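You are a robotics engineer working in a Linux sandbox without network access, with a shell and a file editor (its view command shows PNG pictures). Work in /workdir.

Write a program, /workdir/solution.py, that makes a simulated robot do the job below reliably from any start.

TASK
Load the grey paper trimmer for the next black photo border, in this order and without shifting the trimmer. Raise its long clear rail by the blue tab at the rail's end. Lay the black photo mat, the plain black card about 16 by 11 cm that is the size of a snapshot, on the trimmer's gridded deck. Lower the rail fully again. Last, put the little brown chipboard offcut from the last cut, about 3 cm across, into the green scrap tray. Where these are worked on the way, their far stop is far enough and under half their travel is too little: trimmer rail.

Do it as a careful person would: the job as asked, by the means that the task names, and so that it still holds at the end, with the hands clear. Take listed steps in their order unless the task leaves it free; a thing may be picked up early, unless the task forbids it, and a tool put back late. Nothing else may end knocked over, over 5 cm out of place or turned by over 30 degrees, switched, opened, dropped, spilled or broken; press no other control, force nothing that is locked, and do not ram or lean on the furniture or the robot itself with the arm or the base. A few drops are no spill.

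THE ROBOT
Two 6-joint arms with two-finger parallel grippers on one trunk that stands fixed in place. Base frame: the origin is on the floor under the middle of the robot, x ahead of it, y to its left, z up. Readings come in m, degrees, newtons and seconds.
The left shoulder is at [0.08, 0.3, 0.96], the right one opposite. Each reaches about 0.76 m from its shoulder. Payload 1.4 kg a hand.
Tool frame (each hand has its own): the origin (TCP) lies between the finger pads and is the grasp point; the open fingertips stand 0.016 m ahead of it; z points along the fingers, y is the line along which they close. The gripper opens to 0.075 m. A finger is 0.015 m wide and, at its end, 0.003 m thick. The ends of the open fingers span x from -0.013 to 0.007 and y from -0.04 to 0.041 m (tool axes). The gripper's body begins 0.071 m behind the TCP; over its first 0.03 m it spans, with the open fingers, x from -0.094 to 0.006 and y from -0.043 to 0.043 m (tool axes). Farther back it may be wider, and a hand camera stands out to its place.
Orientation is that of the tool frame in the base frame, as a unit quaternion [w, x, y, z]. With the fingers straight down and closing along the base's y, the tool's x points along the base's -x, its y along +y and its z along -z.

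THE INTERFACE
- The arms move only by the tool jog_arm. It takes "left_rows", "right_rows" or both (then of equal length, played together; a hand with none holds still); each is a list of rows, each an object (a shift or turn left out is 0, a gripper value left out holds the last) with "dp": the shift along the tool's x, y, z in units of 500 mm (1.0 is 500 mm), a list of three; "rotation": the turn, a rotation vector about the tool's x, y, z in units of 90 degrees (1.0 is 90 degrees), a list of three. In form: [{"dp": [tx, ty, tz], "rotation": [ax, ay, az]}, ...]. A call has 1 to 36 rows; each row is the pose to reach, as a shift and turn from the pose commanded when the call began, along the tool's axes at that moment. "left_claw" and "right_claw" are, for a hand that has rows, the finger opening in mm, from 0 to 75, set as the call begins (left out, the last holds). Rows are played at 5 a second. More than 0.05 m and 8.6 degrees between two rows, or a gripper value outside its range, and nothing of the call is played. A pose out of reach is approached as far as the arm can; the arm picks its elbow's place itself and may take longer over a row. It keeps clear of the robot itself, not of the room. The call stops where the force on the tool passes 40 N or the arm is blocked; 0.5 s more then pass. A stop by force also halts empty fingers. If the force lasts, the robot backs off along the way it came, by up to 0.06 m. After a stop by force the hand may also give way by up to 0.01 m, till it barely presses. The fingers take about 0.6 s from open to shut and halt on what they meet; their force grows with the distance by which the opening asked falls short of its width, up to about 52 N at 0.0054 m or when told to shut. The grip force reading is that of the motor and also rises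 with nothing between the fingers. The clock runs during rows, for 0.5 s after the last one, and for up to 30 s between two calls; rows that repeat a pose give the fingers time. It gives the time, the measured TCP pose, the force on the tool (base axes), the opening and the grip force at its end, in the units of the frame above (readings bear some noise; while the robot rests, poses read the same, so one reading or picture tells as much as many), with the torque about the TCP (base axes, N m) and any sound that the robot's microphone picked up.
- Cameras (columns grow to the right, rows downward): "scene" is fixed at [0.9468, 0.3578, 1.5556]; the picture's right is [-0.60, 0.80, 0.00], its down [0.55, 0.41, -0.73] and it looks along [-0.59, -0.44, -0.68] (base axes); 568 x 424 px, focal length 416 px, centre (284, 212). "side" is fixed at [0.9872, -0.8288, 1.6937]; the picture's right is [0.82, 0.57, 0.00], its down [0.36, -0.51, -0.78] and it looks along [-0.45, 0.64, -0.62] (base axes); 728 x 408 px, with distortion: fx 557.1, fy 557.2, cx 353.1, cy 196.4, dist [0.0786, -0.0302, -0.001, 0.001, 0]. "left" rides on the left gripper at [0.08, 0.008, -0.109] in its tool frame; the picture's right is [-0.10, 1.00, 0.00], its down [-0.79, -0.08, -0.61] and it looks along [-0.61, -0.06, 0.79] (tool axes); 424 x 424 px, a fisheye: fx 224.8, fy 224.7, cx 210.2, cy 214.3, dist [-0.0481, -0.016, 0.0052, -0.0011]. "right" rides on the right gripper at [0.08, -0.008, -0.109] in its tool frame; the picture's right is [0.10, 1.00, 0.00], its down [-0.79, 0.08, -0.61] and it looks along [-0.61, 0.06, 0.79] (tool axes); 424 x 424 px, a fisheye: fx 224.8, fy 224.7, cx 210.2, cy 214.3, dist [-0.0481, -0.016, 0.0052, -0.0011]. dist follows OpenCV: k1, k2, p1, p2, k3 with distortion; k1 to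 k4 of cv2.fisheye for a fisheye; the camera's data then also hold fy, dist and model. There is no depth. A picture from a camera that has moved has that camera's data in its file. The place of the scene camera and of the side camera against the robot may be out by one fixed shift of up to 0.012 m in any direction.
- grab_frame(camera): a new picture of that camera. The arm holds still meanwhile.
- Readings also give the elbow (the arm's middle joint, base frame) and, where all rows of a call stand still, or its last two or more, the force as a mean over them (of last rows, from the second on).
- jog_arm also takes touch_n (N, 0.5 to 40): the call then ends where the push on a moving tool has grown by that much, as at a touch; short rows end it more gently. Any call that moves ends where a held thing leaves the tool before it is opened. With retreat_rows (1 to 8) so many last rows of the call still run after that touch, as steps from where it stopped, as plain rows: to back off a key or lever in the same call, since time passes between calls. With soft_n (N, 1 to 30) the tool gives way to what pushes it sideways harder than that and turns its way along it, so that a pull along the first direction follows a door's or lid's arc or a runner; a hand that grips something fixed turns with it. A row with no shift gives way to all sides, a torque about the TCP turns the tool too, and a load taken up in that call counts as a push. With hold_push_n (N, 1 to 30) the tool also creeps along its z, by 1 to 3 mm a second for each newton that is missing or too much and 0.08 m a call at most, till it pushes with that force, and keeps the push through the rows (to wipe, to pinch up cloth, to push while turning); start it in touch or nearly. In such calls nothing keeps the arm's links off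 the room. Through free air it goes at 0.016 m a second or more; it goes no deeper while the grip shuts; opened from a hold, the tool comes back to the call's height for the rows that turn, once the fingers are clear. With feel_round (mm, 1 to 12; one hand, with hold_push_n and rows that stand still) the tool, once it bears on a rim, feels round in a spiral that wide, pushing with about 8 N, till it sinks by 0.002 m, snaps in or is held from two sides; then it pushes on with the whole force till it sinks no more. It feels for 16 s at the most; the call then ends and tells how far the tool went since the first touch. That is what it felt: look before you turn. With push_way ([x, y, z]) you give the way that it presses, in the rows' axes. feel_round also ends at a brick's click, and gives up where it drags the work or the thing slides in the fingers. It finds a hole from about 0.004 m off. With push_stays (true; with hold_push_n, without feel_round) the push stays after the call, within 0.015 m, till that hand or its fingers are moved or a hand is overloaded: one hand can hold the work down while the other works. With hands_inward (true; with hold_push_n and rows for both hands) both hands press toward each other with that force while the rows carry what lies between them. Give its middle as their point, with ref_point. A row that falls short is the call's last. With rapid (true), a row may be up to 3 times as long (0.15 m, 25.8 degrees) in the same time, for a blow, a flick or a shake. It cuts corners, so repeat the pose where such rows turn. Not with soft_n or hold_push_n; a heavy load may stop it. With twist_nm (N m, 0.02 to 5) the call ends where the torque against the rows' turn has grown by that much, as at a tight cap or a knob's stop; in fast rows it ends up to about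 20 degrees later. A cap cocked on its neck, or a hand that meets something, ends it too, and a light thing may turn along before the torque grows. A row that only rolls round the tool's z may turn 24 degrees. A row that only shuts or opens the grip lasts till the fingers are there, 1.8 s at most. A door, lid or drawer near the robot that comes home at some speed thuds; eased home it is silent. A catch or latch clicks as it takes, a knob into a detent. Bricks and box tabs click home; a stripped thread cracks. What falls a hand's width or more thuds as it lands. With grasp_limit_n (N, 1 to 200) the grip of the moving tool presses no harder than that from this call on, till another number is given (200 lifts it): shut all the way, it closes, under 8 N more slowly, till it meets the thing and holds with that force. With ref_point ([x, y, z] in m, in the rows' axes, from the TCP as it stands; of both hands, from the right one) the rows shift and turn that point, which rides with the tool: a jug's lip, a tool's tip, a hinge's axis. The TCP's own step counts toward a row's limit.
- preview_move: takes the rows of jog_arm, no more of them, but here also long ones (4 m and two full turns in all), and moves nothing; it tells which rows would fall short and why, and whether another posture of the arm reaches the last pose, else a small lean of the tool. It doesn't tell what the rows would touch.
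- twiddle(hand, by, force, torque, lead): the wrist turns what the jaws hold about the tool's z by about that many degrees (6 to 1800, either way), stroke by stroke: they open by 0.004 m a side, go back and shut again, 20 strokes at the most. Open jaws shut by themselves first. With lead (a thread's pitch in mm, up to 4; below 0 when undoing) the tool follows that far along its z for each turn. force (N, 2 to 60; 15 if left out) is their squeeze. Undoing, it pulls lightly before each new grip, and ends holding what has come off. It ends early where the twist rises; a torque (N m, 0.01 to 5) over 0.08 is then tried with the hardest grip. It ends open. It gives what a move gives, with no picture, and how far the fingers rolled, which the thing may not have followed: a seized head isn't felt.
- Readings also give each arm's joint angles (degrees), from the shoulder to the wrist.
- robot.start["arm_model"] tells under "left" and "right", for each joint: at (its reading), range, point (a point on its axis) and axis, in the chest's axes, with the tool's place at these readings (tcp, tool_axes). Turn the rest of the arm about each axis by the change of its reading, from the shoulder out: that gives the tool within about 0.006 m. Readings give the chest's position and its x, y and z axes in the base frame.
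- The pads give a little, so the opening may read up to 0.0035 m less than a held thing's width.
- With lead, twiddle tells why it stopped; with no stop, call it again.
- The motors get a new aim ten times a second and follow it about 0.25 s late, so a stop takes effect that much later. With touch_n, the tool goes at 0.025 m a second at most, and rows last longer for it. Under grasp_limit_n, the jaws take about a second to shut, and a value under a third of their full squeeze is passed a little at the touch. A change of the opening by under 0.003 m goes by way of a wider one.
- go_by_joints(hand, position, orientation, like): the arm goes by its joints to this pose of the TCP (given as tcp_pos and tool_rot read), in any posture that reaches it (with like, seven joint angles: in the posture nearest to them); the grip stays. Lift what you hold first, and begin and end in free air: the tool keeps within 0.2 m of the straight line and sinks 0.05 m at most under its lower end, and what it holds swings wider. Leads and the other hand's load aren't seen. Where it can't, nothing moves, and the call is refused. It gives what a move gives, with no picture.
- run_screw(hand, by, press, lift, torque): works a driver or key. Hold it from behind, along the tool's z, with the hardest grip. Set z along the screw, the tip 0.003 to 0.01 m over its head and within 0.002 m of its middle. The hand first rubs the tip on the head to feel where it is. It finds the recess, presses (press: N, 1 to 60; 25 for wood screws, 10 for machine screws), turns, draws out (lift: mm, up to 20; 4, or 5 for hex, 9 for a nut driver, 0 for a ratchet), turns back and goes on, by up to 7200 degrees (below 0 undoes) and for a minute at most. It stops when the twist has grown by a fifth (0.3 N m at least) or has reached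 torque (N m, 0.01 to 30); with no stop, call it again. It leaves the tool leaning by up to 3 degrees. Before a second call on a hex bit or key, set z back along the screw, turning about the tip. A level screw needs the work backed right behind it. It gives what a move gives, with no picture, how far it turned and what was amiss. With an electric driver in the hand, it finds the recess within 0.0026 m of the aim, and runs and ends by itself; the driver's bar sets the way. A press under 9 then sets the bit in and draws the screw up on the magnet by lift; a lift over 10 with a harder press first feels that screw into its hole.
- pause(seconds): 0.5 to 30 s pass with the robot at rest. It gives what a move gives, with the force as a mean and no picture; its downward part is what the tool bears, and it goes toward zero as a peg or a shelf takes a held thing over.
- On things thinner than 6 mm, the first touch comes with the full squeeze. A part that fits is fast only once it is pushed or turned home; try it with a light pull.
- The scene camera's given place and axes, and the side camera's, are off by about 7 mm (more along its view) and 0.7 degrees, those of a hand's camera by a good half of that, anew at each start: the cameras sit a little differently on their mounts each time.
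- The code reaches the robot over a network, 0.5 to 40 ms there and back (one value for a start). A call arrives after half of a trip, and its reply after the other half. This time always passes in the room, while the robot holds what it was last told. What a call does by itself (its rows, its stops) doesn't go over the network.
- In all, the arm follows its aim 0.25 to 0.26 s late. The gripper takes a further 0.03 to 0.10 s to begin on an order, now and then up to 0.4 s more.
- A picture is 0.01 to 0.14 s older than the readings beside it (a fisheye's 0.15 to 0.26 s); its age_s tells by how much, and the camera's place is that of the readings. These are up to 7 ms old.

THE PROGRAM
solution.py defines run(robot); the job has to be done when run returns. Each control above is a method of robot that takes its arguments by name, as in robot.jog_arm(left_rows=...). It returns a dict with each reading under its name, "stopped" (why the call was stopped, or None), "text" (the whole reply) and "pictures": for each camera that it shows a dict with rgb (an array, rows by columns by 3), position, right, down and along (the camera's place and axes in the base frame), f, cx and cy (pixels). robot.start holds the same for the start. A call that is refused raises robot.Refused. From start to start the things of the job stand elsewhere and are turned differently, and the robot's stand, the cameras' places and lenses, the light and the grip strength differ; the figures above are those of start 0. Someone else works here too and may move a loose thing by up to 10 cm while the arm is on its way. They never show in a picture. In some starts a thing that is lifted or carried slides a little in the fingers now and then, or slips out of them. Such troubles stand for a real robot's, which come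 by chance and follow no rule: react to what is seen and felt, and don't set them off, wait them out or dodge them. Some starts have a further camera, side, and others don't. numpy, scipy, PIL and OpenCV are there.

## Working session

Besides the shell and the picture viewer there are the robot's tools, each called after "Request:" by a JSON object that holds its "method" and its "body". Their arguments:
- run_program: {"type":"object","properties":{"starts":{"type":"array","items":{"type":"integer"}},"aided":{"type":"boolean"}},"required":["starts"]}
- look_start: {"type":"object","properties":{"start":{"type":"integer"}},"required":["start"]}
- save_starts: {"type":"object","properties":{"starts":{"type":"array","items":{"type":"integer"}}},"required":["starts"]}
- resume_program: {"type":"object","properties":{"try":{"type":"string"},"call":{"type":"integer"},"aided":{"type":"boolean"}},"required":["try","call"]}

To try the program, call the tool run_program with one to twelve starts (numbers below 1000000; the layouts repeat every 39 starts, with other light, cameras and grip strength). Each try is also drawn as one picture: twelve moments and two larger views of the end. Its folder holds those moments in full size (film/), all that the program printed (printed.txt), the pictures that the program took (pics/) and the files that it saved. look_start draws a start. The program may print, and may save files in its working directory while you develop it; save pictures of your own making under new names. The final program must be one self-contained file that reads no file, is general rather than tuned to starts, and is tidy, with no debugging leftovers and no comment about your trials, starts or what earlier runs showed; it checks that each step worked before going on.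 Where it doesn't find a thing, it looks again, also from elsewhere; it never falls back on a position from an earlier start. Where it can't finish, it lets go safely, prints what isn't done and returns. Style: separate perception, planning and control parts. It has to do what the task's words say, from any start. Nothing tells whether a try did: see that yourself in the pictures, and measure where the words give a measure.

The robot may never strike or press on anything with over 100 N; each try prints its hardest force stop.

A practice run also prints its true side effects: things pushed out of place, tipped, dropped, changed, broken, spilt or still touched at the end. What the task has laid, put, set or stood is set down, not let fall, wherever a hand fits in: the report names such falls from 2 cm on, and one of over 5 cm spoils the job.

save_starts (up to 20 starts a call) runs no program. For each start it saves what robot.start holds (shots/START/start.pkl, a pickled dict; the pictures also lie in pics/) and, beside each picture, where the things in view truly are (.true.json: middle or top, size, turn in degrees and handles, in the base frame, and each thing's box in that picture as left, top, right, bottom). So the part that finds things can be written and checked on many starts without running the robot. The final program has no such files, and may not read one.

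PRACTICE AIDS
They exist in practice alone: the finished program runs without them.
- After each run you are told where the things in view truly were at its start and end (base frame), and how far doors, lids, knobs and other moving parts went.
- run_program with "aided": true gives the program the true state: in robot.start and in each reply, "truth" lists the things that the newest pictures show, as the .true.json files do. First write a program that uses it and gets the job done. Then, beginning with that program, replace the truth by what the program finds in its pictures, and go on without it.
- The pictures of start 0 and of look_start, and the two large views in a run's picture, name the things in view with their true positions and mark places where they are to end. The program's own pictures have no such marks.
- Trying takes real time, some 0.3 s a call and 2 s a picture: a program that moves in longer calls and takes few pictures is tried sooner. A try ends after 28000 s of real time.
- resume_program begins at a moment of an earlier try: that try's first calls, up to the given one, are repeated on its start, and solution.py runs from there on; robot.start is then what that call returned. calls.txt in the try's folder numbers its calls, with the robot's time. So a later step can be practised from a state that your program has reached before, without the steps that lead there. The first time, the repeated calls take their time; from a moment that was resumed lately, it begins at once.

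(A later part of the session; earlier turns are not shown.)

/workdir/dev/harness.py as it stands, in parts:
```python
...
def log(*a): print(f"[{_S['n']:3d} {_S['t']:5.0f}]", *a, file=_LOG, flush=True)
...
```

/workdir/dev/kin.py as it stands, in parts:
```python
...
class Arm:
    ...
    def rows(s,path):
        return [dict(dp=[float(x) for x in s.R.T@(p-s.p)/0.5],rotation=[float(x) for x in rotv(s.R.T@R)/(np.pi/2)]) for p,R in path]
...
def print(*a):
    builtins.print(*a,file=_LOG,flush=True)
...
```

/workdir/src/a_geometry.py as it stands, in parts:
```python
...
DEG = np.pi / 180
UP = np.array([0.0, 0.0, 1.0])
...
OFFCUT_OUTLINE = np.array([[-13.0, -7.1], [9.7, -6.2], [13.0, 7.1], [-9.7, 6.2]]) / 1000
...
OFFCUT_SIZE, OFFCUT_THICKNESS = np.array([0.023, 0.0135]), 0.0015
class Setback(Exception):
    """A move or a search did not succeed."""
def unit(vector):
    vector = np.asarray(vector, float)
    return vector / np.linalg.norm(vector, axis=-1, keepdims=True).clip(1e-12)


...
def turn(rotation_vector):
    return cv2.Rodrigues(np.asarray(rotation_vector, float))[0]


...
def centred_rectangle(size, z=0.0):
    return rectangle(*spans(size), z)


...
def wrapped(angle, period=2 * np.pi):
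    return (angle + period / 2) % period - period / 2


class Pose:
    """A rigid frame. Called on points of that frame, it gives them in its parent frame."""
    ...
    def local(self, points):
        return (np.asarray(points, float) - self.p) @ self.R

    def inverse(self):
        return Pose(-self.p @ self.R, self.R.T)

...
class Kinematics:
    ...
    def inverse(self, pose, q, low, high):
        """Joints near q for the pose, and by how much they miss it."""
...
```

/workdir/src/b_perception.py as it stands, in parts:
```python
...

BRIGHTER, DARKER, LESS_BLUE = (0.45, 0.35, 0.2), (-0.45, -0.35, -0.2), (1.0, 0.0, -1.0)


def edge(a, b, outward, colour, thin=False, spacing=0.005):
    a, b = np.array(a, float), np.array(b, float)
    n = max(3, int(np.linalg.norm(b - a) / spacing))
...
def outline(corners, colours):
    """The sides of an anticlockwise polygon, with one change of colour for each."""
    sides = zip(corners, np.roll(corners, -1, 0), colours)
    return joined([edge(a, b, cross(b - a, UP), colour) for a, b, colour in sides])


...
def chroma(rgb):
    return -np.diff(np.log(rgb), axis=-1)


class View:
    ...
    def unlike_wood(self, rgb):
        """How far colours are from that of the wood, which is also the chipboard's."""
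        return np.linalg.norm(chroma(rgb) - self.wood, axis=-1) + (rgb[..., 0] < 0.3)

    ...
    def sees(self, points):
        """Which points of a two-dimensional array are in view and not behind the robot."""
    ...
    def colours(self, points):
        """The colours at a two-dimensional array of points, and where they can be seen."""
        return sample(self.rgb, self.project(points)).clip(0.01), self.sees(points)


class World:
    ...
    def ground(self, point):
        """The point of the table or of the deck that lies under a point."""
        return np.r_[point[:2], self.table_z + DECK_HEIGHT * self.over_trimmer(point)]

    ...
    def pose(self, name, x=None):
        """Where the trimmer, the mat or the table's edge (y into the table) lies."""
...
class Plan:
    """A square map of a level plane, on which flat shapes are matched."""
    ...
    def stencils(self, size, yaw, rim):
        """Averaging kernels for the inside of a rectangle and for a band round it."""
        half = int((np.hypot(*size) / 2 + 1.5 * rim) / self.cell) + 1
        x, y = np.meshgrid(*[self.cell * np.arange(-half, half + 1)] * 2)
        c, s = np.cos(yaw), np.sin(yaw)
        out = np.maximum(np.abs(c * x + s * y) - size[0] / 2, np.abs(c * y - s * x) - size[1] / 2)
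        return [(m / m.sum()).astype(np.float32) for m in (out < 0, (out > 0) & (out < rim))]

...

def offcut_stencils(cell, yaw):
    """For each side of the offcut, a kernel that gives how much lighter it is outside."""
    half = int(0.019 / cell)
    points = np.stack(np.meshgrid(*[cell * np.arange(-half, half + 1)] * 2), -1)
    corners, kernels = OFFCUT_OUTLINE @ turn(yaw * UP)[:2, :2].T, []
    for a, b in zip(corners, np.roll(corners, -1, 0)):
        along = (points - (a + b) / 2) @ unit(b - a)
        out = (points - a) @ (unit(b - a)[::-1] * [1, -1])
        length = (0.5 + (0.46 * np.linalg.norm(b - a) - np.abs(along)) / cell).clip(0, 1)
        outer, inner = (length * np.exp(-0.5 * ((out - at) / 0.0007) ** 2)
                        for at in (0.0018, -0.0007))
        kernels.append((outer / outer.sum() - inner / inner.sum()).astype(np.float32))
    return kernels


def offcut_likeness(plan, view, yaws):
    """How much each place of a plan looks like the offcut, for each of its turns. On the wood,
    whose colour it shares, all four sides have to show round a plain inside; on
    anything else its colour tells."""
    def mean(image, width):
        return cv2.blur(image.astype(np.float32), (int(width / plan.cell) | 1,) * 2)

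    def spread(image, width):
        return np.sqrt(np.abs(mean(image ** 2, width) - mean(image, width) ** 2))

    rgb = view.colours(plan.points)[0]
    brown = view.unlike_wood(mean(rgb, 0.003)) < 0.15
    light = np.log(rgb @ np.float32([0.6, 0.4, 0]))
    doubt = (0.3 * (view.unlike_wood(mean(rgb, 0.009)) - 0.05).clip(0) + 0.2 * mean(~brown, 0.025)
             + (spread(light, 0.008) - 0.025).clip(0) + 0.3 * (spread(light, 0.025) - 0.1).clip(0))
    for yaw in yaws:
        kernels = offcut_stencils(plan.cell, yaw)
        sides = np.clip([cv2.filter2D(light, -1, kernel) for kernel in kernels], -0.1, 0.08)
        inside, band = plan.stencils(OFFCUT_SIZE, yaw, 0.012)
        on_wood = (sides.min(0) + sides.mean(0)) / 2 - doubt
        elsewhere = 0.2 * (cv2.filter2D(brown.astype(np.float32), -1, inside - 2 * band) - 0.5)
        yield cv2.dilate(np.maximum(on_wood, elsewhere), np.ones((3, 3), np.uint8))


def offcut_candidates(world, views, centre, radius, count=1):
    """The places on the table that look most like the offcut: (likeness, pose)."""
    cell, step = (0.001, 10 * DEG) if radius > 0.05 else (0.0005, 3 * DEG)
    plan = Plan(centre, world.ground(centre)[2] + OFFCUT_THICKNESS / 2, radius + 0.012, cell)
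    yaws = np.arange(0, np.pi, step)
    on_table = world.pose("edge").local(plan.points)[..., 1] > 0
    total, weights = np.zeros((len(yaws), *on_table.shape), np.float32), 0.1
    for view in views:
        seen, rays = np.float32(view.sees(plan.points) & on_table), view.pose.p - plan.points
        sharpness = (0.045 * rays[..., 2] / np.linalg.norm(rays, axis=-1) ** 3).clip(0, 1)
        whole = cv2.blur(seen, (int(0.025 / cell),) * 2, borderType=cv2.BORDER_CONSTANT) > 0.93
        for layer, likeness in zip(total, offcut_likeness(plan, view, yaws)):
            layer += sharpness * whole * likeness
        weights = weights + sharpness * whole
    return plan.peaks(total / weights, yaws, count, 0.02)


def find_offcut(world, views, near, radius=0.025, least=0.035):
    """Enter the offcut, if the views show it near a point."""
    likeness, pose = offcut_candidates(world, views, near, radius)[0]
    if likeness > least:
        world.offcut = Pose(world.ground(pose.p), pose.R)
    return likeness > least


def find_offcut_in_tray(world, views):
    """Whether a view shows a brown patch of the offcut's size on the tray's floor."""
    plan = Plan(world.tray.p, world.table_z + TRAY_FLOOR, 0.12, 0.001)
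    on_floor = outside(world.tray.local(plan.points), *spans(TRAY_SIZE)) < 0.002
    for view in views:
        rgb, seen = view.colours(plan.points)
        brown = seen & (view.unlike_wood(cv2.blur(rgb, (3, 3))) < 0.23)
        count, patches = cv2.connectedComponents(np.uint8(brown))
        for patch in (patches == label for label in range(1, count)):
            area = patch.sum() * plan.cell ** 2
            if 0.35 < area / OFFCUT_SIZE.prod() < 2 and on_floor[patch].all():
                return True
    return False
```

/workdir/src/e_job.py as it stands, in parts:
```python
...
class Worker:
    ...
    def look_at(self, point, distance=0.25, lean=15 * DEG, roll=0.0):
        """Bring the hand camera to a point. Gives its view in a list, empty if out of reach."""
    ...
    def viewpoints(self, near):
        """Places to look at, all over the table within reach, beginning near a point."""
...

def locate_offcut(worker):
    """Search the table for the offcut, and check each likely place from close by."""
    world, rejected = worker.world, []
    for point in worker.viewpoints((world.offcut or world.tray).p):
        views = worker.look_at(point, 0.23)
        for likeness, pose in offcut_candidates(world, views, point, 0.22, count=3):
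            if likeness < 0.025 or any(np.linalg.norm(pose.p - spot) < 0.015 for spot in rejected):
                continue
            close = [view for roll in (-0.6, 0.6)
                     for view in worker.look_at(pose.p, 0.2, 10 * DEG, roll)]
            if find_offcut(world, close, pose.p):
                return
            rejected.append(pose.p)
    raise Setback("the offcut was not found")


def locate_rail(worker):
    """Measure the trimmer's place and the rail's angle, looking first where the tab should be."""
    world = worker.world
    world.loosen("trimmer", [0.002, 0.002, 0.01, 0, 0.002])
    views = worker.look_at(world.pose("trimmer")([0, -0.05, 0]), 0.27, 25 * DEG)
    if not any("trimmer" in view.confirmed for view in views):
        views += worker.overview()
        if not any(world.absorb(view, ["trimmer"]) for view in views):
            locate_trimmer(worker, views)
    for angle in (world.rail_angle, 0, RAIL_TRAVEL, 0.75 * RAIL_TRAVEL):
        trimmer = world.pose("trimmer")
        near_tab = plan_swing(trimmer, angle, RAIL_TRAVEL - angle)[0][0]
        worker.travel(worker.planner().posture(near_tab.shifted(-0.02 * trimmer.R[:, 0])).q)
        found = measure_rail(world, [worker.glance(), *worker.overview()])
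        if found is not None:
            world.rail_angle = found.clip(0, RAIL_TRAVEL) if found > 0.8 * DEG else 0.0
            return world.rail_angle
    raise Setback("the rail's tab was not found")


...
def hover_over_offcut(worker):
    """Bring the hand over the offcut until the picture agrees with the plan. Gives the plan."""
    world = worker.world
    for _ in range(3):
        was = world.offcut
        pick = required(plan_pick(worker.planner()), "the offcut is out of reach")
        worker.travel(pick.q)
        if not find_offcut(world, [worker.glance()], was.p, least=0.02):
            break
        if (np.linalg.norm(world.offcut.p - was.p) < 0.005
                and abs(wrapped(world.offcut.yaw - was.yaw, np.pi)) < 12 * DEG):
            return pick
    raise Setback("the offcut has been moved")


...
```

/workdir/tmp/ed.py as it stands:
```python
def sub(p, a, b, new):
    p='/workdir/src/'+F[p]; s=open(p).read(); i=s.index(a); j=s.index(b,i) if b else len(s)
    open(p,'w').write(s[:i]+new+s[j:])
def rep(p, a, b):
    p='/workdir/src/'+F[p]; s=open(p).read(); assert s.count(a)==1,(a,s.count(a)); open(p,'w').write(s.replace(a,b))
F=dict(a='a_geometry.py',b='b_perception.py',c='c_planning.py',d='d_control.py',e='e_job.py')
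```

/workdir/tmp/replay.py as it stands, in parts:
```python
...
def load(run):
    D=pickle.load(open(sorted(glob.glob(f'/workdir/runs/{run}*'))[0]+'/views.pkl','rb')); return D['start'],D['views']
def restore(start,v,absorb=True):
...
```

View /workdir/tmp/a.png

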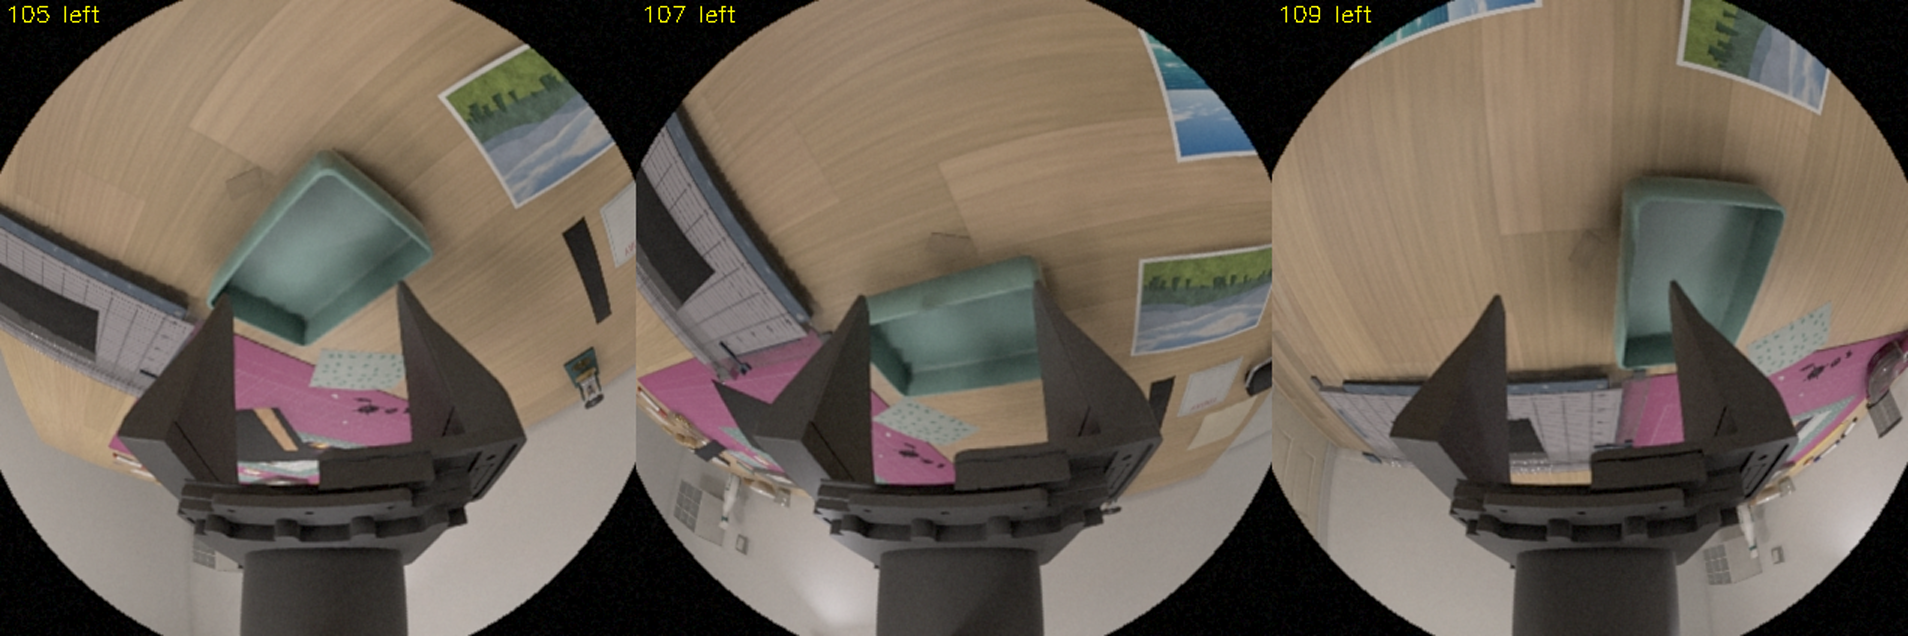

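```bash
cd /workdir/tmp && cat replay.py; ls *.py | paste -sd' '; cat > oc_data.py <<'E'
from replay import *
import glob,pickle
out=[]
for f in sorted(glob.glob('/workdir/runs/0*/views.pkl')):
    run=f.split('/')[-2]
    if int(run[:3])<13 or 21<=int(run[:3])<=31 or int(run[:3]) in (33,34,14,15,17): continue
    D=pickle.load(open(f,'rb')); k=0
    st=D['start'] if 'arm_model' in D['start'] and 'left' in D['start'].get('pictures',{}) and 'right' in D['start']['pictures'] else None
    if st is None: continue
    for v in D['views']:
        t=v['truth'].get('chipboard offcut')
        if v['name']!='left' or not t or 'edge' not in v['world']['slots']: continue
        if not any(w in v['where'] for w in('offcut','locate_tray','locate_mat')): continue
        flat=t['centre'][2]<0.763
        if not flat and 'offcut' not in v['where']: continue
        k+=1
        if k>45: break
        out.append(dict(run=run,start={a:b for a,b in st.items()} if k==1 else out[-1]['start'],v=v,t=t,flat=flat))
    print(run,k,end='; ')
pickle.dump(out,open('oc.pkl','wb')); print(len(out))
E
python oc_data.py
```

```text
import sys,glob,pickle,time; sys.path[:0]=['/workdir/tmp']
exec(''.join(open(f'/workdir/src/{n}.py').read() for n in('a_geometry','b_perception','c_planning')))
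np.set_printoptions(suppress=True,linewidth=200,precision=1)
def load(run):
    D=pickle.load(open(sorted(glob.glob(f'/workdir/runs/{run}*'))[0]+'/views.pkl','rb')); return D['start'],D['views']
def restore(start,v,absorb=True):
    W=World(start)
    for k,x in v['world'].items(): setattr(W,k,Pose(x[1],x[2]) if isinstance(x,tuple) and len(x)==3 and isinstance(x[0],str) else copy.deepcopy(x))
    view=View(v['name'],v['pic'],v['arm'] and ArmState(*v['arm'])); W.place_camera(view); view.spheres=v['spheres']
    if v['arm']:
        view.hide_own_gripper(W.mount(v['name']))
        if absorb: W.absorb(view,("trimmer","mat","edge","fingers"))
    return W,view
_res.py b1.py b2.py ba.py common.py e1.py e2.py e3.py e4.py e5.py ed.py fing.py ident.py ident2.py lag.py m.py mkerr.py mkresume.py mont.py off1.py probe_shape.py replay.py simworld.py t1.py t10.py t11.py t12.py t13.py t2.py t3.py t4.py t5.py t6.py t7.py t8.py t9.py t_all.py t_c15.py t_g.py t_mat.py t_off.py t_p15.py t_pe.py t_pinch.py t_prev.py t_q.py t_rail.py t_x.py test_fixed.py test_hand.py
013_start0 13; 013_start15 16; 013_start23 13; 013_start6 46; 016_start15 5; 016_start21 23; 016_start6 46; 016_start8 3; 018_start15 16; 018_start21 10; 018_start6 10; 018_start8 3; 019_start1 2; 019_start11 2; 019_start15 13; 019_start8 2; 020_start0 13; 020_start1 14; 020_start15 10; 020_start8 12; 032_start0 9; 032_start1 46; 032_start41 9; 032_start50 14; 032_start54 10; 032_start8 13; 036_start105 14; 036_start106 9; 036_start81 9; 036_start82 9; 036_start84 9; 036_start85 46; 036_start87 9; 036_start88 9; 483
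```

```bash
cd /workdir/tmp && cat > oc_prep.py <<'E'
from replay import *
from multiprocessing import Pool
A=pickle.load(open('oc.pkl','rb'))
def one(i):
    a=A[i]; v=a['v']
    try: W,view=restore(a['start'],v)
    except Exception as e: return None
    d=v['truth']['trimmer deck']; T=W.pose('trimmer'); Tt=Pose.flat(*d['top'][:2],d['yaw']*DEG); Te=Pose.flat(*T.p[:2],T.yaw,W.table_z)
    o=Te@Tt.inverse()@Pose.flat(*a['t']['centre'][:2],a['t']['yaw']*DEG)
    dist=np.linalg.norm(view.pose.p-o.p); vis=bool(view.sees(o(centred_rectangle([0.03,0.03]))[None]).all()) and a['flat']
    return dict(run=a['run'],n=v['n'],where=v['where'],W=W,view=view,o=o,dist=dist,vis=vis,flat=a['flat'])
with Pool(2) as p: R=[r for r in p.map(one,range(len(A)),4) if r]
for r in R: r['view'].tones=None; r['view'].rgb=r['view'].rgb.astype(np.float32)
pickle.dump(R,open('oc2.pkl','wb')); print(len(R),sum(r['vis'] and r['dist']<0.3 for r in R))
E
OMP_NUM_THREADS=1 python oc_prep.py; cat > oc_show.py <<'E'
from replay import *
R=pickle.load(open('oc2.pkl','rb')); ims=[]; cnt={}
for r in R:
    if not(r['vis'] and r['dist']<0.3): continue
    cnt[r['run']]=cnt.get(r['run'],0)+1
    if '85' not in r['run'] and (cnt[r['run']]>9 or 'offcut' not in r['where']): continue
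    pl=Plan(r['o'].p,r['W'].table_z+0.0007,0.03,0.0005); rgb=r['view'].colours(pl.points)[0]
    m=np.median(rgb[40:80,40:80].reshape(-1,3),0); im=((np.log(rgb/m))*420+140).clip(0,255).astype(np.uint8)[...,::-1].copy()
    cv2.putText(im,r['run'].split('start')[1]+':'+str(r['n']),(2,11),0,0.38,(0,255,255)); ims.append(im)
ims=ims[-112:]; ims+=[ims[0]*0]*(-len(ims)%14)
cv2.imwrite('a.png',np.vstack([np.hstack(ims[i:i+14]) for i in range(0,len(ims),14)]))
E
python oc_show.py
```

```text
bash:  7727 Killed                     OMP_NUM_THREADS=1 python oc_prep.py
Traceback (most recent call last):
  File "/workdir/tmp/oc_show.py", line 2, in <module>
    R=pickle.load(open('oc2.pkl','rb')); ims=[]; cnt={}
EOFError: Ran out of input
```

View /workdir/tmp/a.png

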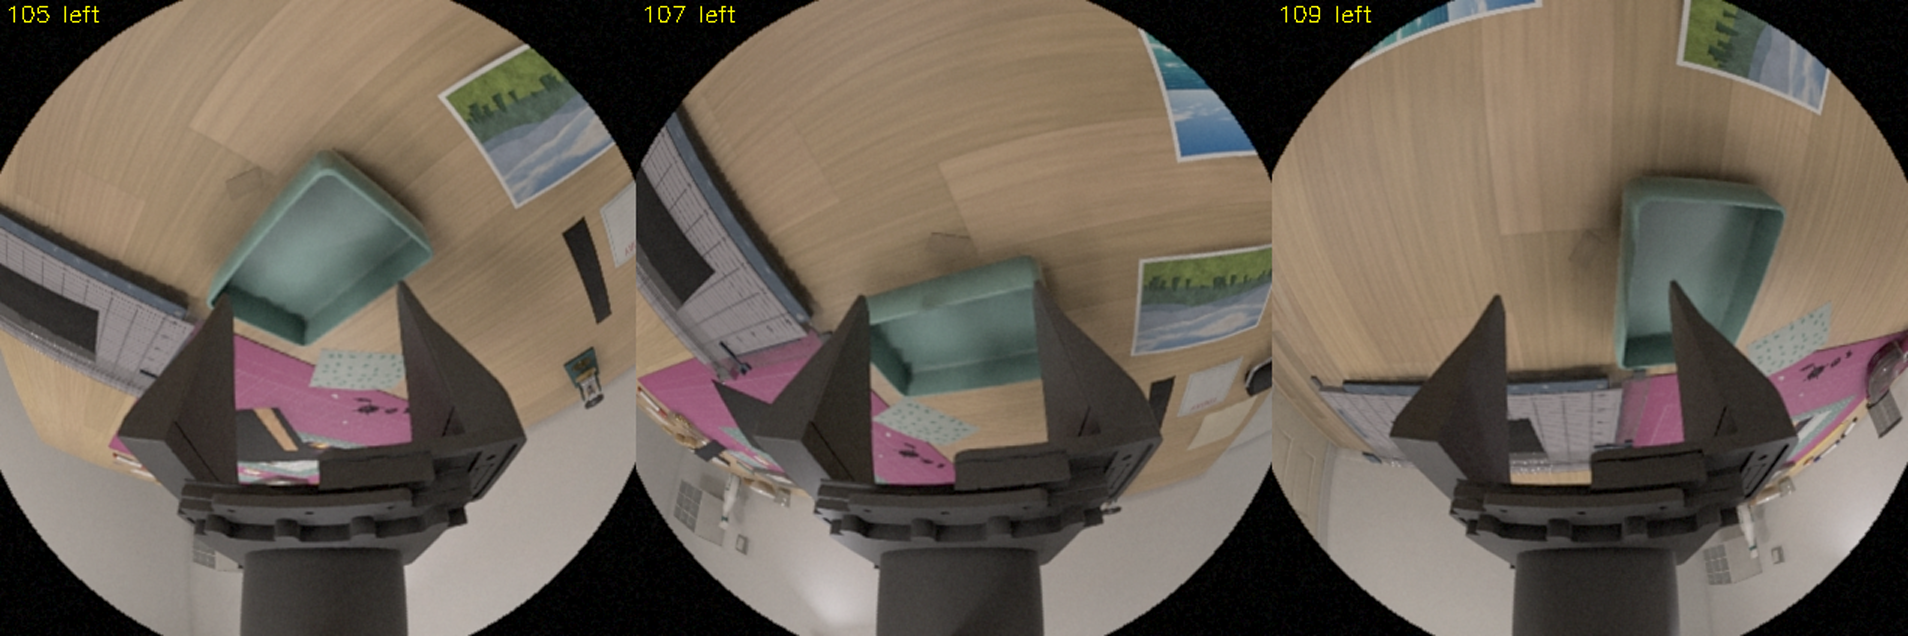

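```bash
cd /workdir/tmp && rm -f oc2.pkl && mkdir -p oc && free -m | head -2; df -h /workdir | tail -1; python - <<'E'
s=open('oc_prep.py').read()
s=s.replace("    return dict(run","    view.tones=None; r=dict(run")
s=s[:s.index("with Pool")]+'''    pickle.dump(r,open(f'oc/{i}.pkl','wb')); return dict(i=i,**{k:r[k] for k in('run','n','where','dist','vis','flat')})
with Pool(2) as p: R=[r for r in p.map(one,range(len(A)),4) if r]
pickle.dump(R,open('oc2.pkl','wb')); print(len(R),sum(r['vis'] and r['dist']<0.3 for r in R))
'''
open('oc_prep.py','w').write(s)
s=open('oc_show.py').read().replace("    pl=Plan","    r=pickle.load(open(f\"oc/{r['i']}.pkl\",'rb')); pl=Plan")
open('oc_show.py','w').write(s)
E
OMP_NUM_THREADS=1 python oc_prep.py; python oc_show.py
```

```text
               total        used        free      shared  buff/cache   available
Mem:            3984         330        3583          13         292        3654
/dev/vda        252G  5.7G   76G   7% /
483 205
```

View /workdir/tmp/a.png

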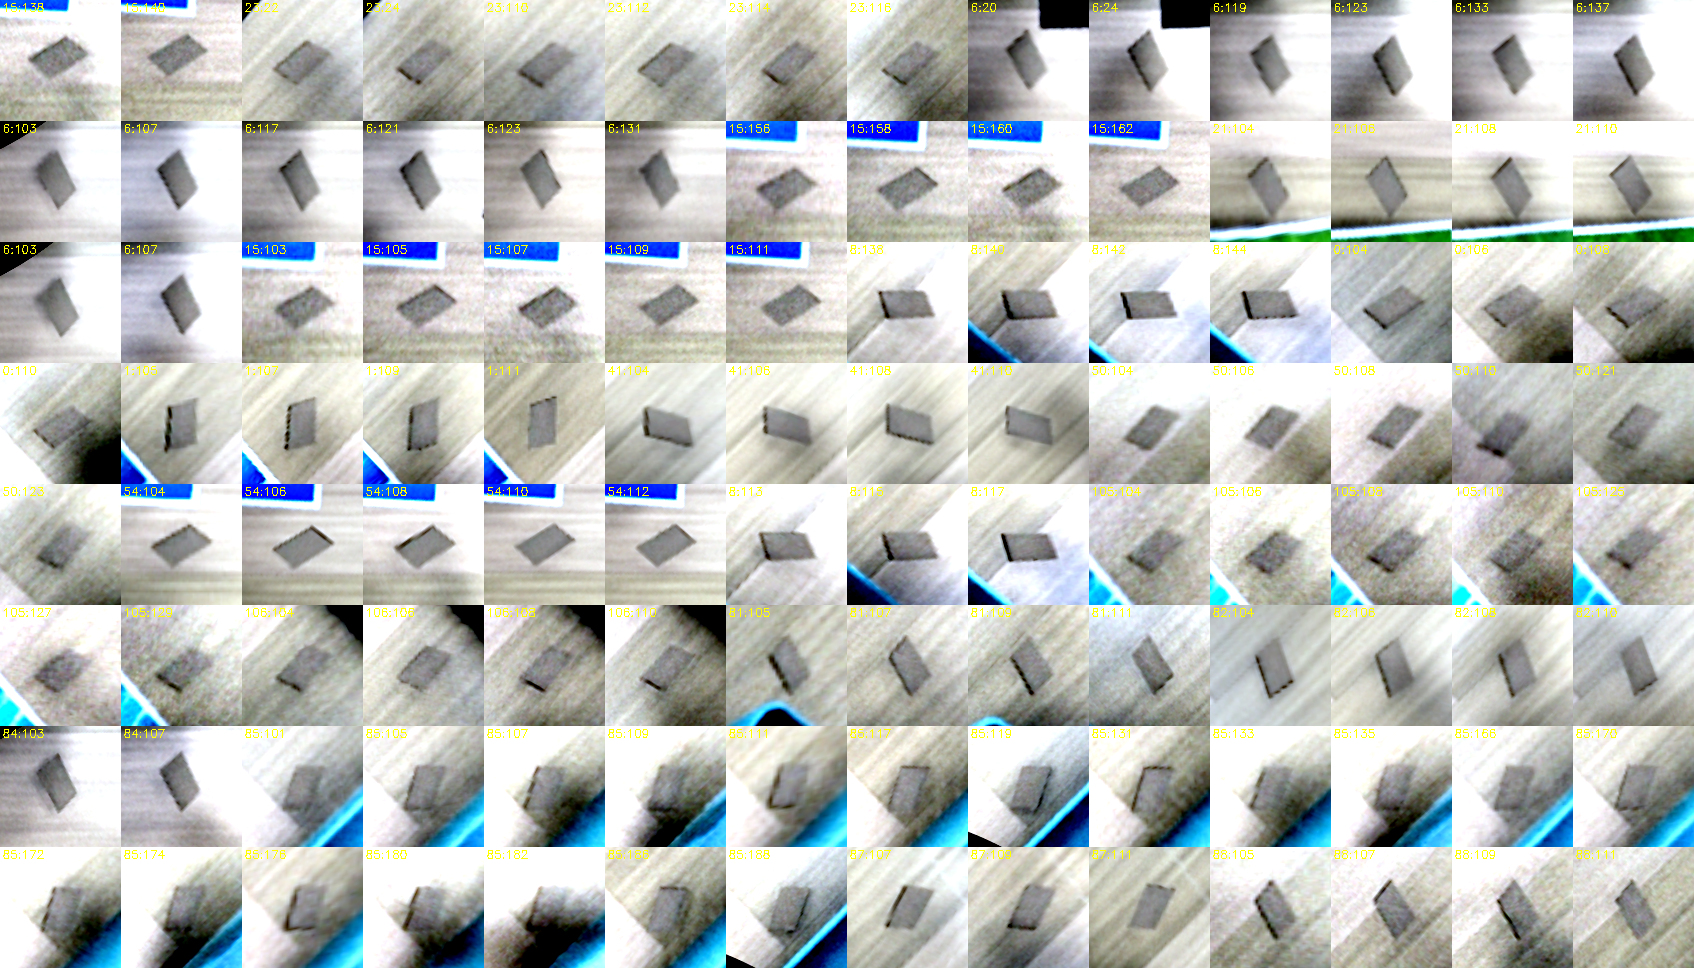

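```bash
cd /workdir/tmp && cat > oc_feat.py <<'E'
from replay import *
from multiprocessing import Pool
R=pickle.load(open('oc2.pkl','rb'))
def kern(cell,yaw):
    ks=offcut_stencils(cell,yaw); half=len(ks[0])//2
    P=np.stack(np.meshgrid(*[cell*np.arange(-half,half+1)]*2),-1); C=OFFCUT_OUTLINE@turn(yaw*UP)[:2,:2].T
    outs=np.array([(P-a)@(unit(b-a)[::-1]*[1,-1]) for a,b in zip(C,np.roll(C,-1,0))]); out=outs.max(0)
    ins=out<-0.0015; G=np.zeros((*ins.shape,2)); G[ins]=np.linalg.pinv(P[ins]).T
    flat=[k-G@np.tensordot(k,P,2) for k in ks]
    band=(out>0.001)&(out<0.005)
    return ks,[np.float32(k) for k in flat],np.float32(ins/ins.sum()),np.float32(band/band.sum())
yaws=np.arange(0,np.pi,10*DEG); K=[kern(0.001,y) for y in yaws]
def one(r):
    r=pickle.load(open(f"oc/{r['i']}.pkl",'rb')); W,view,o=r['W'],r['view'],r['o']
    c=view.pose(0.2*unit([0,-0.25,1])); plan=Plan(c,W.table_z+0.0007,0.2,0.001)
    mean=lambda im,w: cv2.blur(im.astype(np.float32),(int(w/0.001)|1,)*2); spread=lambda im,w: np.sqrt(np.abs(mean(im**2,w)-mean(im,w)**2))
    rgb,seen=view.colours(plan.points); seen&=W.pose('edge').local(plan.points)[...,1]>0; rays=view.pose.p-plan.points
    sharp=(0.045*rays[...,2]/np.linalg.norm(rays,axis=-1)**3).clip(0,1)*(cv2.blur(np.float32(seen),(25,25),borderType=cv2.BORDER_CONSTANT)>0.93); wt=sharp/(sharp+0.1)
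    brown=view.unlike_wood(mean(rgb,0.003))<0.15; light=np.log(rgb@np.float32([0.6,0.4,0])); ch=np.float32(chroma(rgb))
    hp=light-mean(light,0.005); hp9=light-mean(light,0.009)
    base=[view.unlike_wood(mean(rgb,0.009)),mean(~brown,0.025),spread(light,0.008),spread(light,0.025),spread(hp,0.007),spread(hp9,0.025),wt]
    f=lambda im,k: cv2.filter2D(im,-1,k); S=[];S0=[]
    d0=0.3*(base[0]-0.05).clip(0)+0.2*base[1]; d=d0+(base[4]-0.02).clip(0)+0.3*(base[5]-0.06).clip(0); dold=d0+(base[2]-0.025).clip(0)+0.3*(base[3]-0.1).clip(0)
    for ks,flat,ins,band in K:
        s=np.clip([f(light,k) for k in flat],-0.1,0.08); S.append(np.float32(wt*((s.min(0)+s.mean(0))/2-d)))
        s=np.clip([f(light,k) for k in ks],-0.1,0.08); S0.append(np.float32(wt*((s.min(0)+s.mean(0))/2-dold)))
    dist=np.linalg.norm((plan.points-o.p)[...,:2],axis=-1); rows=[]
    for which,S in enumerate((np.array(S0),np.array(S))):
        picks=[]
        if r['vis']:
            T=np.where((dist<0.004)&(abs(wrapped(yaws-o.yaw,np.pi))<0.25)[:,None,None],S,-9); j=np.unravel_index(T.argmax(),T.shape)
            if T[j]>-9 and sharp[j[1:]]>0.5: picks.append((1,j))
        B=S.max(0); B[dist<0.022]=-9
        for _ in range(6):
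            j=np.unravel_index(B.argmax(),B.shape)
            if B[j]>0: picks.append((0,(S[:,*j].argmax(),*j)))
            B[max(j[0]-15,0):j[0]+15,max(j[1]-15,0):j[1]+15]=-9
        for lab,(k,y,x) in picks:
            ks,flat,ins,band=K[k]; h=len(ins)//2; cut=lambda im: cv2.getRectSubPix(np.ascontiguousarray(im),(2*h+1,)*2,(float(x),float(y))); L=cut(light)
            rows.append(dict(run=r['run'],n=r['n'],lab=lab,which=which,score=S[k,y,x],pos=W.pose('trimmer').local(plan.points[y,x])[:2],raw=[(L*q).sum() for q in ks],flat=[(L*q).sum() for q in flat],base=[b[y,x] for b in base],
               blob=(L*(band-ins)).sum(),ch=[(cut(ch[...,i])*(band-ins)).sum() for i in(0,1)],chin=[(cut(ch[...,i])*ins).sum()-view.wood[i] for i in(0,1)],patch=cv2.getRectSubPix(rgb,(60,60),(float(x),float(y)))))
    return rows
sel=[r for r in R if 'offcut' in r['where'] or (r['vis'] and r['dist']<0.3)]
with Pool(2) as p: rows=sum(p.map(one,sel,2),[])
pickle.dump(rows,open('oc3.pkl','wb'))
np.set_printoptions(precision=3)
for w in(0,1):
    t=[r['score'] for r in rows if r['which']==w and r['lab']]; n=[r['score'] for r in rows if r['which']==w and not r['lab']]
    print(w,len(t),'true',np.percentile(t,[0,2,5,10,25,50]),'false',len(n),np.percentile(n,[50,90,97,99,99.7,100]))
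    print('  85:',np.array([r['score'] for r in rows if r['which']==w and r['lab'] and '85' in r['run']]))
E
time OMP_NUM_THREADS=1 python oc_feat.py
```

```text
0 186 true [-0.046  0.01   0.018  0.035  0.051  0.063] false 2032 [0.02  0.025 0.028 0.032 0.037 0.053]
  85: [ 0.051  0.053  0.006  0.024  0.023  0.057  0.034  0.018  0.033  0.054  0.049  0.012  0.006  0.025 -0.046  0.018  0.052]
1 186 true [0.016 0.036 0.047 0.055 0.067 0.071] false 2033 [0.021 0.029 0.038 0.045 0.056 0.069]
  85: [0.063 0.06  0.035 0.059 0.031 0.069 0.036 0.041 0.061 0.059 0.057 0.047 0.056 0.057 0.055 0.029 0.071]
real	3m11.063s
user	5m43.033s
sys	0m10.214s
```

```bash
cd /workdir/tmp && cat > oc_fit.py <<'E'
import pickle,numpy as np,cv2
np.set_printoptions(precision=3,suppress=True,linewidth=200)
rows=pickle.load(open('oc3.pkl','rb')); rows=[r for r in rows if r['which']==1 or not r['lab']]
y=np.array([r['lab'] for r in rows])>0; g=lambda k: np.array([r[k] for r in rows])
flat=np.sort(g('flat').clip(-.1,.08),1); B=g('base'); wt=B[:,6]
F=dict(s0=flat[:,0],s1=flat[:,1],s2=flat[:,2],s3=flat[:,3],unl=B[:,0],nb=B[:,1],sp8=B[:,2],sp25=B[:,3],hp7=B[:,4],hp25=B[:,5],blob=g('blob'),rg=g('ch')[:,0],gb=g('ch')[:,1],inrg=g('chin')[:,0],ingb=g('chin')[:,1])
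sc=g('score'); hard=~y&(sc>0.032)
for k,v in F.items(): print(f"{k:5}",np.percentile(v[y],[0,3,25,50,75,97,100]),' hard',np.percentile(v[hard],[3,25,50,75,97]))
def rep(n,s): s=s*wt; print(n,'true',np.percentile(s[y],[0,1,2,5,10,50]),'false',np.sort(s[~y])[[-300,-100,-30,-10,-3,-1]]); return s
d0=0.3*(F['unl']-0.05).clip(0)+0.2*F['nb']; e=(flat[:,0]+flat.mean(1))/2
rep('a',e-d0-(F['hp7']-0.02).clip(0)-0.3*(F['hp25']-0.06).clip(0))
s=rep('b',e-d0-(F['hp7']-0.02).clip(0)-1*(F['hp25']-0.05).clip(0))
idx=[i for i in np.argsort(-s) if not y[i] and rows[i]['which']==1][:42]+[i for i in np.argsort(s) if y[i]][:14]; ims=[]
for i in idx:
    r=rows[i]; p=cv2.resize(r['patch'],None,fx=2,fy=2); m=np.median(p[40:80,40:80].reshape(-1,3),0); im=(np.log(p/m)*300+140).clip(0,255).astype(np.uint8)[...,::-1].copy()
    cv2.putText(im,f"{r['run'].split('start')[1]}:{r['n']} {s[i]*1e3:.0f}",(2,11),0,0.4,(0,0,255)); cv2.putText(im,f"{r['pos'][0]*1e3:.0f},{r['pos'][1]*1e3:.0f}",(2,115),0,0.4,(0,0,255)); ims.append(im)
cv2.imwrite('a.png',np.vstack([np.hstack(ims[i:i+14]) for i in range(0,len(ims),14)]))
E
python oc_fit.py
```

```text
s0    [0.003 0.032 0.074 0.08  0.08  0.08  0.08 ]  hard [0.021 0.036 0.046 0.062 0.08 ]
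s1    [0.006 0.048 0.08  0.08  0.08  0.08  0.08 ]  hard [0.031 0.042 0.052 0.071 0.08 ]
s2    [0.051 0.069 0.08  0.08  0.08  0.08  0.08 ]  hard [0.04  0.051 0.066 0.08  0.08 ]
s3    [0.069 0.08  0.08  0.08  0.08  0.08  0.08 ]  hard [0.05  0.071 0.08  0.08  0.08 ]
unl   [0.003 0.004 0.008 0.012 0.015 0.025 0.036]  hard [0.009 0.026 0.042 0.057 0.078]
nb    [0.    0.    0.    0.    0.    0.    0.002]  hard [0.    0.    0.    0.017 0.109]
sp8   [0.01  0.013 0.021 0.026 0.035 0.062 0.082]  hard [0.023 0.032 0.042 0.07  0.142]
sp25  [0.061 0.068 0.091 0.106 0.132 0.179 0.226]  hard [0.057 0.111 0.141 0.205 0.338]
hp7   [0.005 0.006 0.008 0.011 0.014 0.02  0.022]  hard [0.01  0.013 0.017 0.023 0.04 ]
hp25  [0.031 0.034 0.04  0.047 0.054 0.067 0.082]  hard [0.021 0.039 0.053 0.066 0.092]
blob  [0.049 0.065 0.11  0.165 0.195 0.223 0.234]  hard [0.058 0.095 0.128 0.17  0.267]
rg    [-0.026 -0.015 -0.003  0.     0.006  0.015  0.017]  hard [-0.056 -0.027 -0.007  0.004  0.016]
gb    [-0.038 -0.028 -0.011  0.004  0.023  0.038  0.045]  hard [-0.062 -0.029 -0.011  0.005  0.02 ]
inrg  [-0.014 -0.011 -0.001  0.002  0.005  0.012  0.017]  hard [-0.032 -0.015 -0.002  0.009  0.036]
ingb  [-0.026 -0.018 -0.011 -0.007  0.005  0.023  0.04 ]  hard [-0.063 -0.034  0.012  0.037  0.06 ]
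a true [0.016 0.03  0.036 0.047 0.055 0.071] false [0.028 0.036 0.045 0.057 0.069 0.069]
b true [0.016 0.03  0.036 0.047 0.053 0.068] false [0.027 0.033 0.039 0.048 0.06  0.066]
```

View /workdir/tmp/a.png

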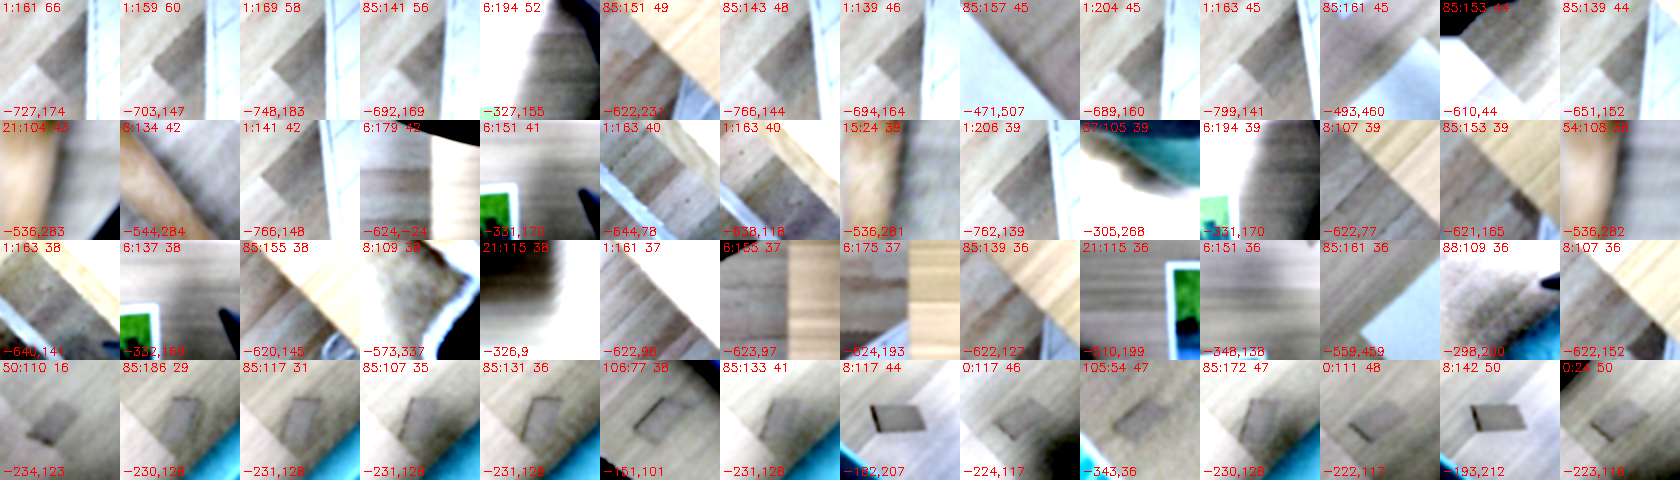

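```bash
cd /workdir/tmp && cat > oc_fit2.py <<'E'
exec(open('oc_fit.py').read().split("sc=g")[0])
pos=g('pos'); ontab=pos[:,0]>-0.59; w1=g('which')==1
def rep(n,s):
    s=s*wt; f=np.sort(s[~y&ontab&w1]); t=np.sort(s[y]); print(f"{n:22}",'true',t[[0,1,2,3,5,10,20,90]]*1e3,'false',f[[-300,-100,-30,-10,-3,-1]]*1e3,'floor',np.sort(s[~y&~ontab&w1])[[-10,-3,-1]]*1e3)
np.set_printoptions(precision=0)
for cap in(.08,.12):
  fl=np.sort(g('flat').clip(-.1,cap),1)
  for m in(.5,.3):
    e=m*fl[:,0]+(1-m)*fl.mean(1)
    for k,(a,a0,b,b0,c,c0,d,d0) in enumerate([(.5,.03,1,.015,.5,.05,0,0),(.5,.03,1,.015,0,.05,.1,.1),(.5,.025,1,.015,0,.05,.1,.15),(.5,.025,0,.015,0,.05,.15,.15)]):
        rep(f"{cap} {m} {k}",e-0.2*F['nb']-a*(F['unl']-a0).clip(0)-b*(F['hp7']-b0).clip(0)-c*(F['hp25']-c0).clip(0)-d*(F['sp25']-d0).clip(0))
E
python oc_fit2.py
```

```text
0.08 0.5 0             true [16. 29. 31. 35. 39. 48. 56. 68.] false [23. 26. 31. 36. 41. 43.] floor [40. 54. 66.]
0.08 0.5 1             true [16. 29. 31. 31. 38. 47. 55. 68.] false [22. 26. 29. 33. 38. 42.] floor [39. 58. 66.]
0.08 0.5 2             true [16. 29. 31. 35. 39. 47. 57. 70.] false [22. 25. 30. 34. 38. 42.] floor [43. 57. 66.]
0.08 0.5 3             true [16. 29. 31. 35. 39. 47. 57. 71.] false [23. 27. 31. 35. 46. 54.] floor [48. 61. 67.]
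0.08 0.3 0             true [22. 33. 37. 40. 43. 51. 59. 68.] false [26. 30. 34. 37. 43. 44.] floor [42. 54. 66.]
0.08 0.3 1             true [22. 33. 36. 37. 43. 50. 59. 68.] false [26. 29. 33. 35. 39. 44.] floor [40. 58. 66.]
0.08 0.3 2             true [22. 33. 37. 40. 43. 51. 59. 70.] false [26. 29. 33. 36. 39. 43.] floor [45. 57. 66.]
0.08 0.3 3             true [22. 33. 37. 40. 43. 51. 59. 71.] false [27. 30. 34. 38. 46. 56.] floor [50. 61. 67.]
0.12 0.5 0             true [16. 32. 36. 38. 44. 53. 62. 82.] false [24. 28. 32. 36. 42. 45.] floor [44. 66. 71.]
0.12 0.5 1             true [16. 32. 34. 36. 43. 51. 60. 83.] false [23. 27. 31. 34. 41. 44.] floor [48. 69. 72.]
0.12 0.5 2             true [16. 32. 36. 38. 44. 52. 63. 84.] false [23. 27. 31. 35. 39. 46.] floor [50. 69. 75.]
0.12 0.5 3             true [16. 32. 36. 38. 43. 52. 63. 84.] false [24. 28. 32. 36. 51. 69.] floor [52. 70. 75.]
0.12 0.3 0             true [22. 38. 44. 44. 50. 57. 66. 86.] false [28. 32. 37. 41. 44. 48.] floor [45. 70. 75.]
0.12 0.3 1             true [22. 38. 40. 44. 50. 56. 66. 86.] false [27. 31. 35. 39. 44. 46.] floor [52. 70. 76.]
0.12 0.3 2             true [22. 38. 44. 44. 49. 57. 66. 87.] false [27. 31. 35. 39. 44. 48.] floor [54. 71. 79.]
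0.12 0.3 3             true [22. 38. 44. 44. 49. 57. 66. 87.] false [28. 32. 36. 40. 53. 70.] floor [55. 71. 79.]
```

```bash
cd /workdir/tmp && python - <<'E'
from ed import *
sub('b','def offcut_stencils','def offcut_candidates','''def offcut_stencils(cell, yaw):
    """For each side of the offcut, a kernel that gives how much lighter it is outside than
    the shading across the offcut's inside would have it."""
    half = int(0.019 / cell)
    points = np.stack(np.meshgrid(*[cell * np.arange(-half, half + 1)] * 2), -1)
    corners, kernels, inside = OFFCUT_OUTLINE @ turn(yaw * UP)[:2, :2].T, [], True
    for a, b in zip(corners, np.roll(corners, -1, 0)):
        along = (points - (a + b) / 2) @ unit(b - a)
        out = (points - a) @ (unit(b - a)[::-1] * [1, -1])
        length = (0.5 + (0.46 * np.linalg.norm(b - a) - np.abs(along)) / cell).clip(0, 1)
        outer, inner = (length * np.exp(-0.5 * ((out - at) / 0.0007) ** 2)
                        for at in (0.0018, -0.0007))
        kernels.append(outer / outer.sum() - inner / inner.sum())
        inside &= out < -0.0015
    shading = np.zeros_like(points)
    shading[inside] = np.linalg.pinv(points[inside]).T
    return [np.float32(kernel - shading @ np.tensordot(kernel, points)) for kernel in kernels]


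def offcut_likeness(plan, view, yaws):
    """How much each place of a plan looks like the offcut, for each of its turns. On the wood,
    whose colour it shares, all four sides have to show round a plain inside; on
    anything else its colour tells."""
    def mean(image, width):
        return cv2.blur(image.astype(np.float32), (int(width / plan.cell) | 1,) * 2)

    def spread(image, width):
        return np.sqrt(np.abs(mean(image ** 2, width) - mean(image, width) ** 2))

    rgb = view.colours(plan.points)[0]
    brown = view.unlike_wood(mean(rgb, 0.003)) < 0.15
    light = np.log(rgb @ np.float32([0.6, 0.4, 0]))
    doubt = (0.5 * (view.unlike_wood(mean(rgb, 0.009)) - 0.03).clip(0)
             + 0.2 * mean(~brown, 0.025)
             + (spread(light - mean(light, 0.005), 0.007) - 0.015).clip(0)
             + 0.1 * (spread(light, 0.025) - 0.15).clip(0))
    for yaw in yaws:
        kernels = offcut_stencils(plan.cell, yaw)
        sides = np.clip([cv2.filter2D(light, -1, kernel) for kernel in kernels], -0.1, 0.12)
        inside, band = plan.stencils(OFFCUT_SIZE, yaw, 0.012)
        on_wood = 0.3 * sides.min(0) + 0.7 * sides.mean(0) - doubt
        elsewhere = 0.25 * (cv2.filter2D(brown.astype(np.float32), -1, inside - 2 * band) - 0.5)
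        yield cv2.dilate(np.maximum(on_wood, elsewhere), np.ones((3, 3), np.uint8))


''')
sub('b','def find_offcut(','def find_offcut_in_tray','''def find_offcut(world, views, near, radius=0.025, least=SURELY_OFFCUT):
    """Enter the offcut, if the views show it near a point."""
    likeness, pose = offcut_candidates(world, views, near, radius)[0]
    if likeness > least:
        world.offcut = Pose(world.ground(pose.p), pose.R)
    return likeness > least


''')
rep('b','''(1.0, 0.0, -1.0)
''','''(1.0, 0.0, -1.0)

# Degrees of likeness to the offcut, which are contrasts along its outline.
MAYBE_OFFCUT, SURELY_OFFCUT = 0.031, 0.043
''')
sub('e','def locate_offcut','def locate_rail','''def inspect_for_offcut(worker, point):
    """Whether the offcut lies near a point. While that is in doubt, look from more sides."""
    views = []
    for roll in (-0.6, 0.6, 1.5, -1.5):
        views += worker.look_at(point, 0.21, 10 * DEG, roll)
        if len(views) > 1 and find_offcut(worker.world, views, point):
            return True
        if views and offcut_candidates(worker.world, views, point, 0.025)[0][0] < MAYBE_OFFCUT:
            break
    return False


def locate_offcut(worker):
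    """Search the table for the offcut, and check each likely place from close by."""
    world, rejected = worker.world, []
    for point in worker.viewpoints((world.offcut or world.tray).p):
        views = worker.look_at(point, 0.23)
        for likeness, pose in offcut_candidates(world, views, point, 0.22, count=2):
            is_new = all(np.linalg.norm(pose.p - spot) > 0.015 for spot in rejected)
            if likeness > (MAYBE_OFFCUT if is_new else SURELY_OFFCUT):
                if inspect_for_offcut(worker, pose.p):
                    return
                rejected.append(pose.p)
    raise Setback("the offcut was not found")


''')
rep('e','least=0.02)','least=MAYBE_OFFCUT)')
E
cat > oc_t.py <<'E'
from replay import *
from multiprocessing import Pool
R=pickle.load(open('oc2.pkl','rb'))
def one(r):
    r=pickle.load(open(f"oc/{r['i']}.pkl",'rb')); o=r['o']; l,p=offcut_candidates(r['W'],[r['view']],o.p,0.025)[0]
    e=r['W'].pose('trimmer').R@[-0.06,-0.04,0]
    return l,np.linalg.norm((p.p-o.p)[:2]),abs(wrapped(p.yaw-o.yaw,np.pi))/DEG/1e3,offcut_candidates(r['W'],[r['view']],o.p+e,0.025)[0][0]
sel=[r for r in R if r['vis'] and r['dist']<0.24 and 'offcut' in r['where']]
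with Pool(2) as p: o=np.array(p.map(one,sel,2))*1e3
print(len(o)); print(np.percentile(o,[0,2,10,50,90,98,100],axis=0).T)
for r,x in zip(sel,o):
    if x[0]<50 or x[1]>4 or x[2]>8 or x[3]>31: print(r['run'],r['n'],x)
E
time OMP_NUM_THREADS=1 python oc_t.py
```

```text
139
[[ 40.6  54.8  69.1 101.8 109.1 109.1 109.1]
 [  0.5   0.5   0.7   1.8   3.2   4.4   7.5]
 [  0.    0.1   0.7   2.3   5.9   8.6   9.3]
 [  0.    0.    0.   18.2  28.4  32.5  34.8]]
013_start0 113 [76.8  0.7  4.4 34.8]
013_start23 110 [81.1  2.5  0.7 32.7]
013_start23 114 [77.   2.1  2.3 33.1]
013_start6 175 [104.6   2.5   9.3   8.7]
013_start6 189 [109.1   1.5   9.3  15.6]
016_start6 103 [109.1   4.    5.6   0. ]
016_start6 133 [109.1   3.2   8.6   0. ]
016_start6 135 [109.1   4.    2.6   0. ]
016_start6 147 [108.4   3.2   8.6   5.4]
016_start6 195 [108.4   3.2   8.6   3.5]
032_start0 106 [79.3  2.1  4.4 32. ]
032_start50 110 [72.2  7.5  3.  17.5]
036_start105 106 [89.3  5.1  3.3 23.8]
036_start84 103 [109.1   4.3   2.7   0. ]
036_start84 107 [109.1   4.6   0.3  19.1]
036_start85 117 [46.5  0.5  0.8  0. ]
036_start85 182 [55.5  1.4  0.7 32.4]
036_start85 186 [40.6  0.5  3.7  0. ]
real	1m41.847s
user	3m18.297s
sys	0m0.354s
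```

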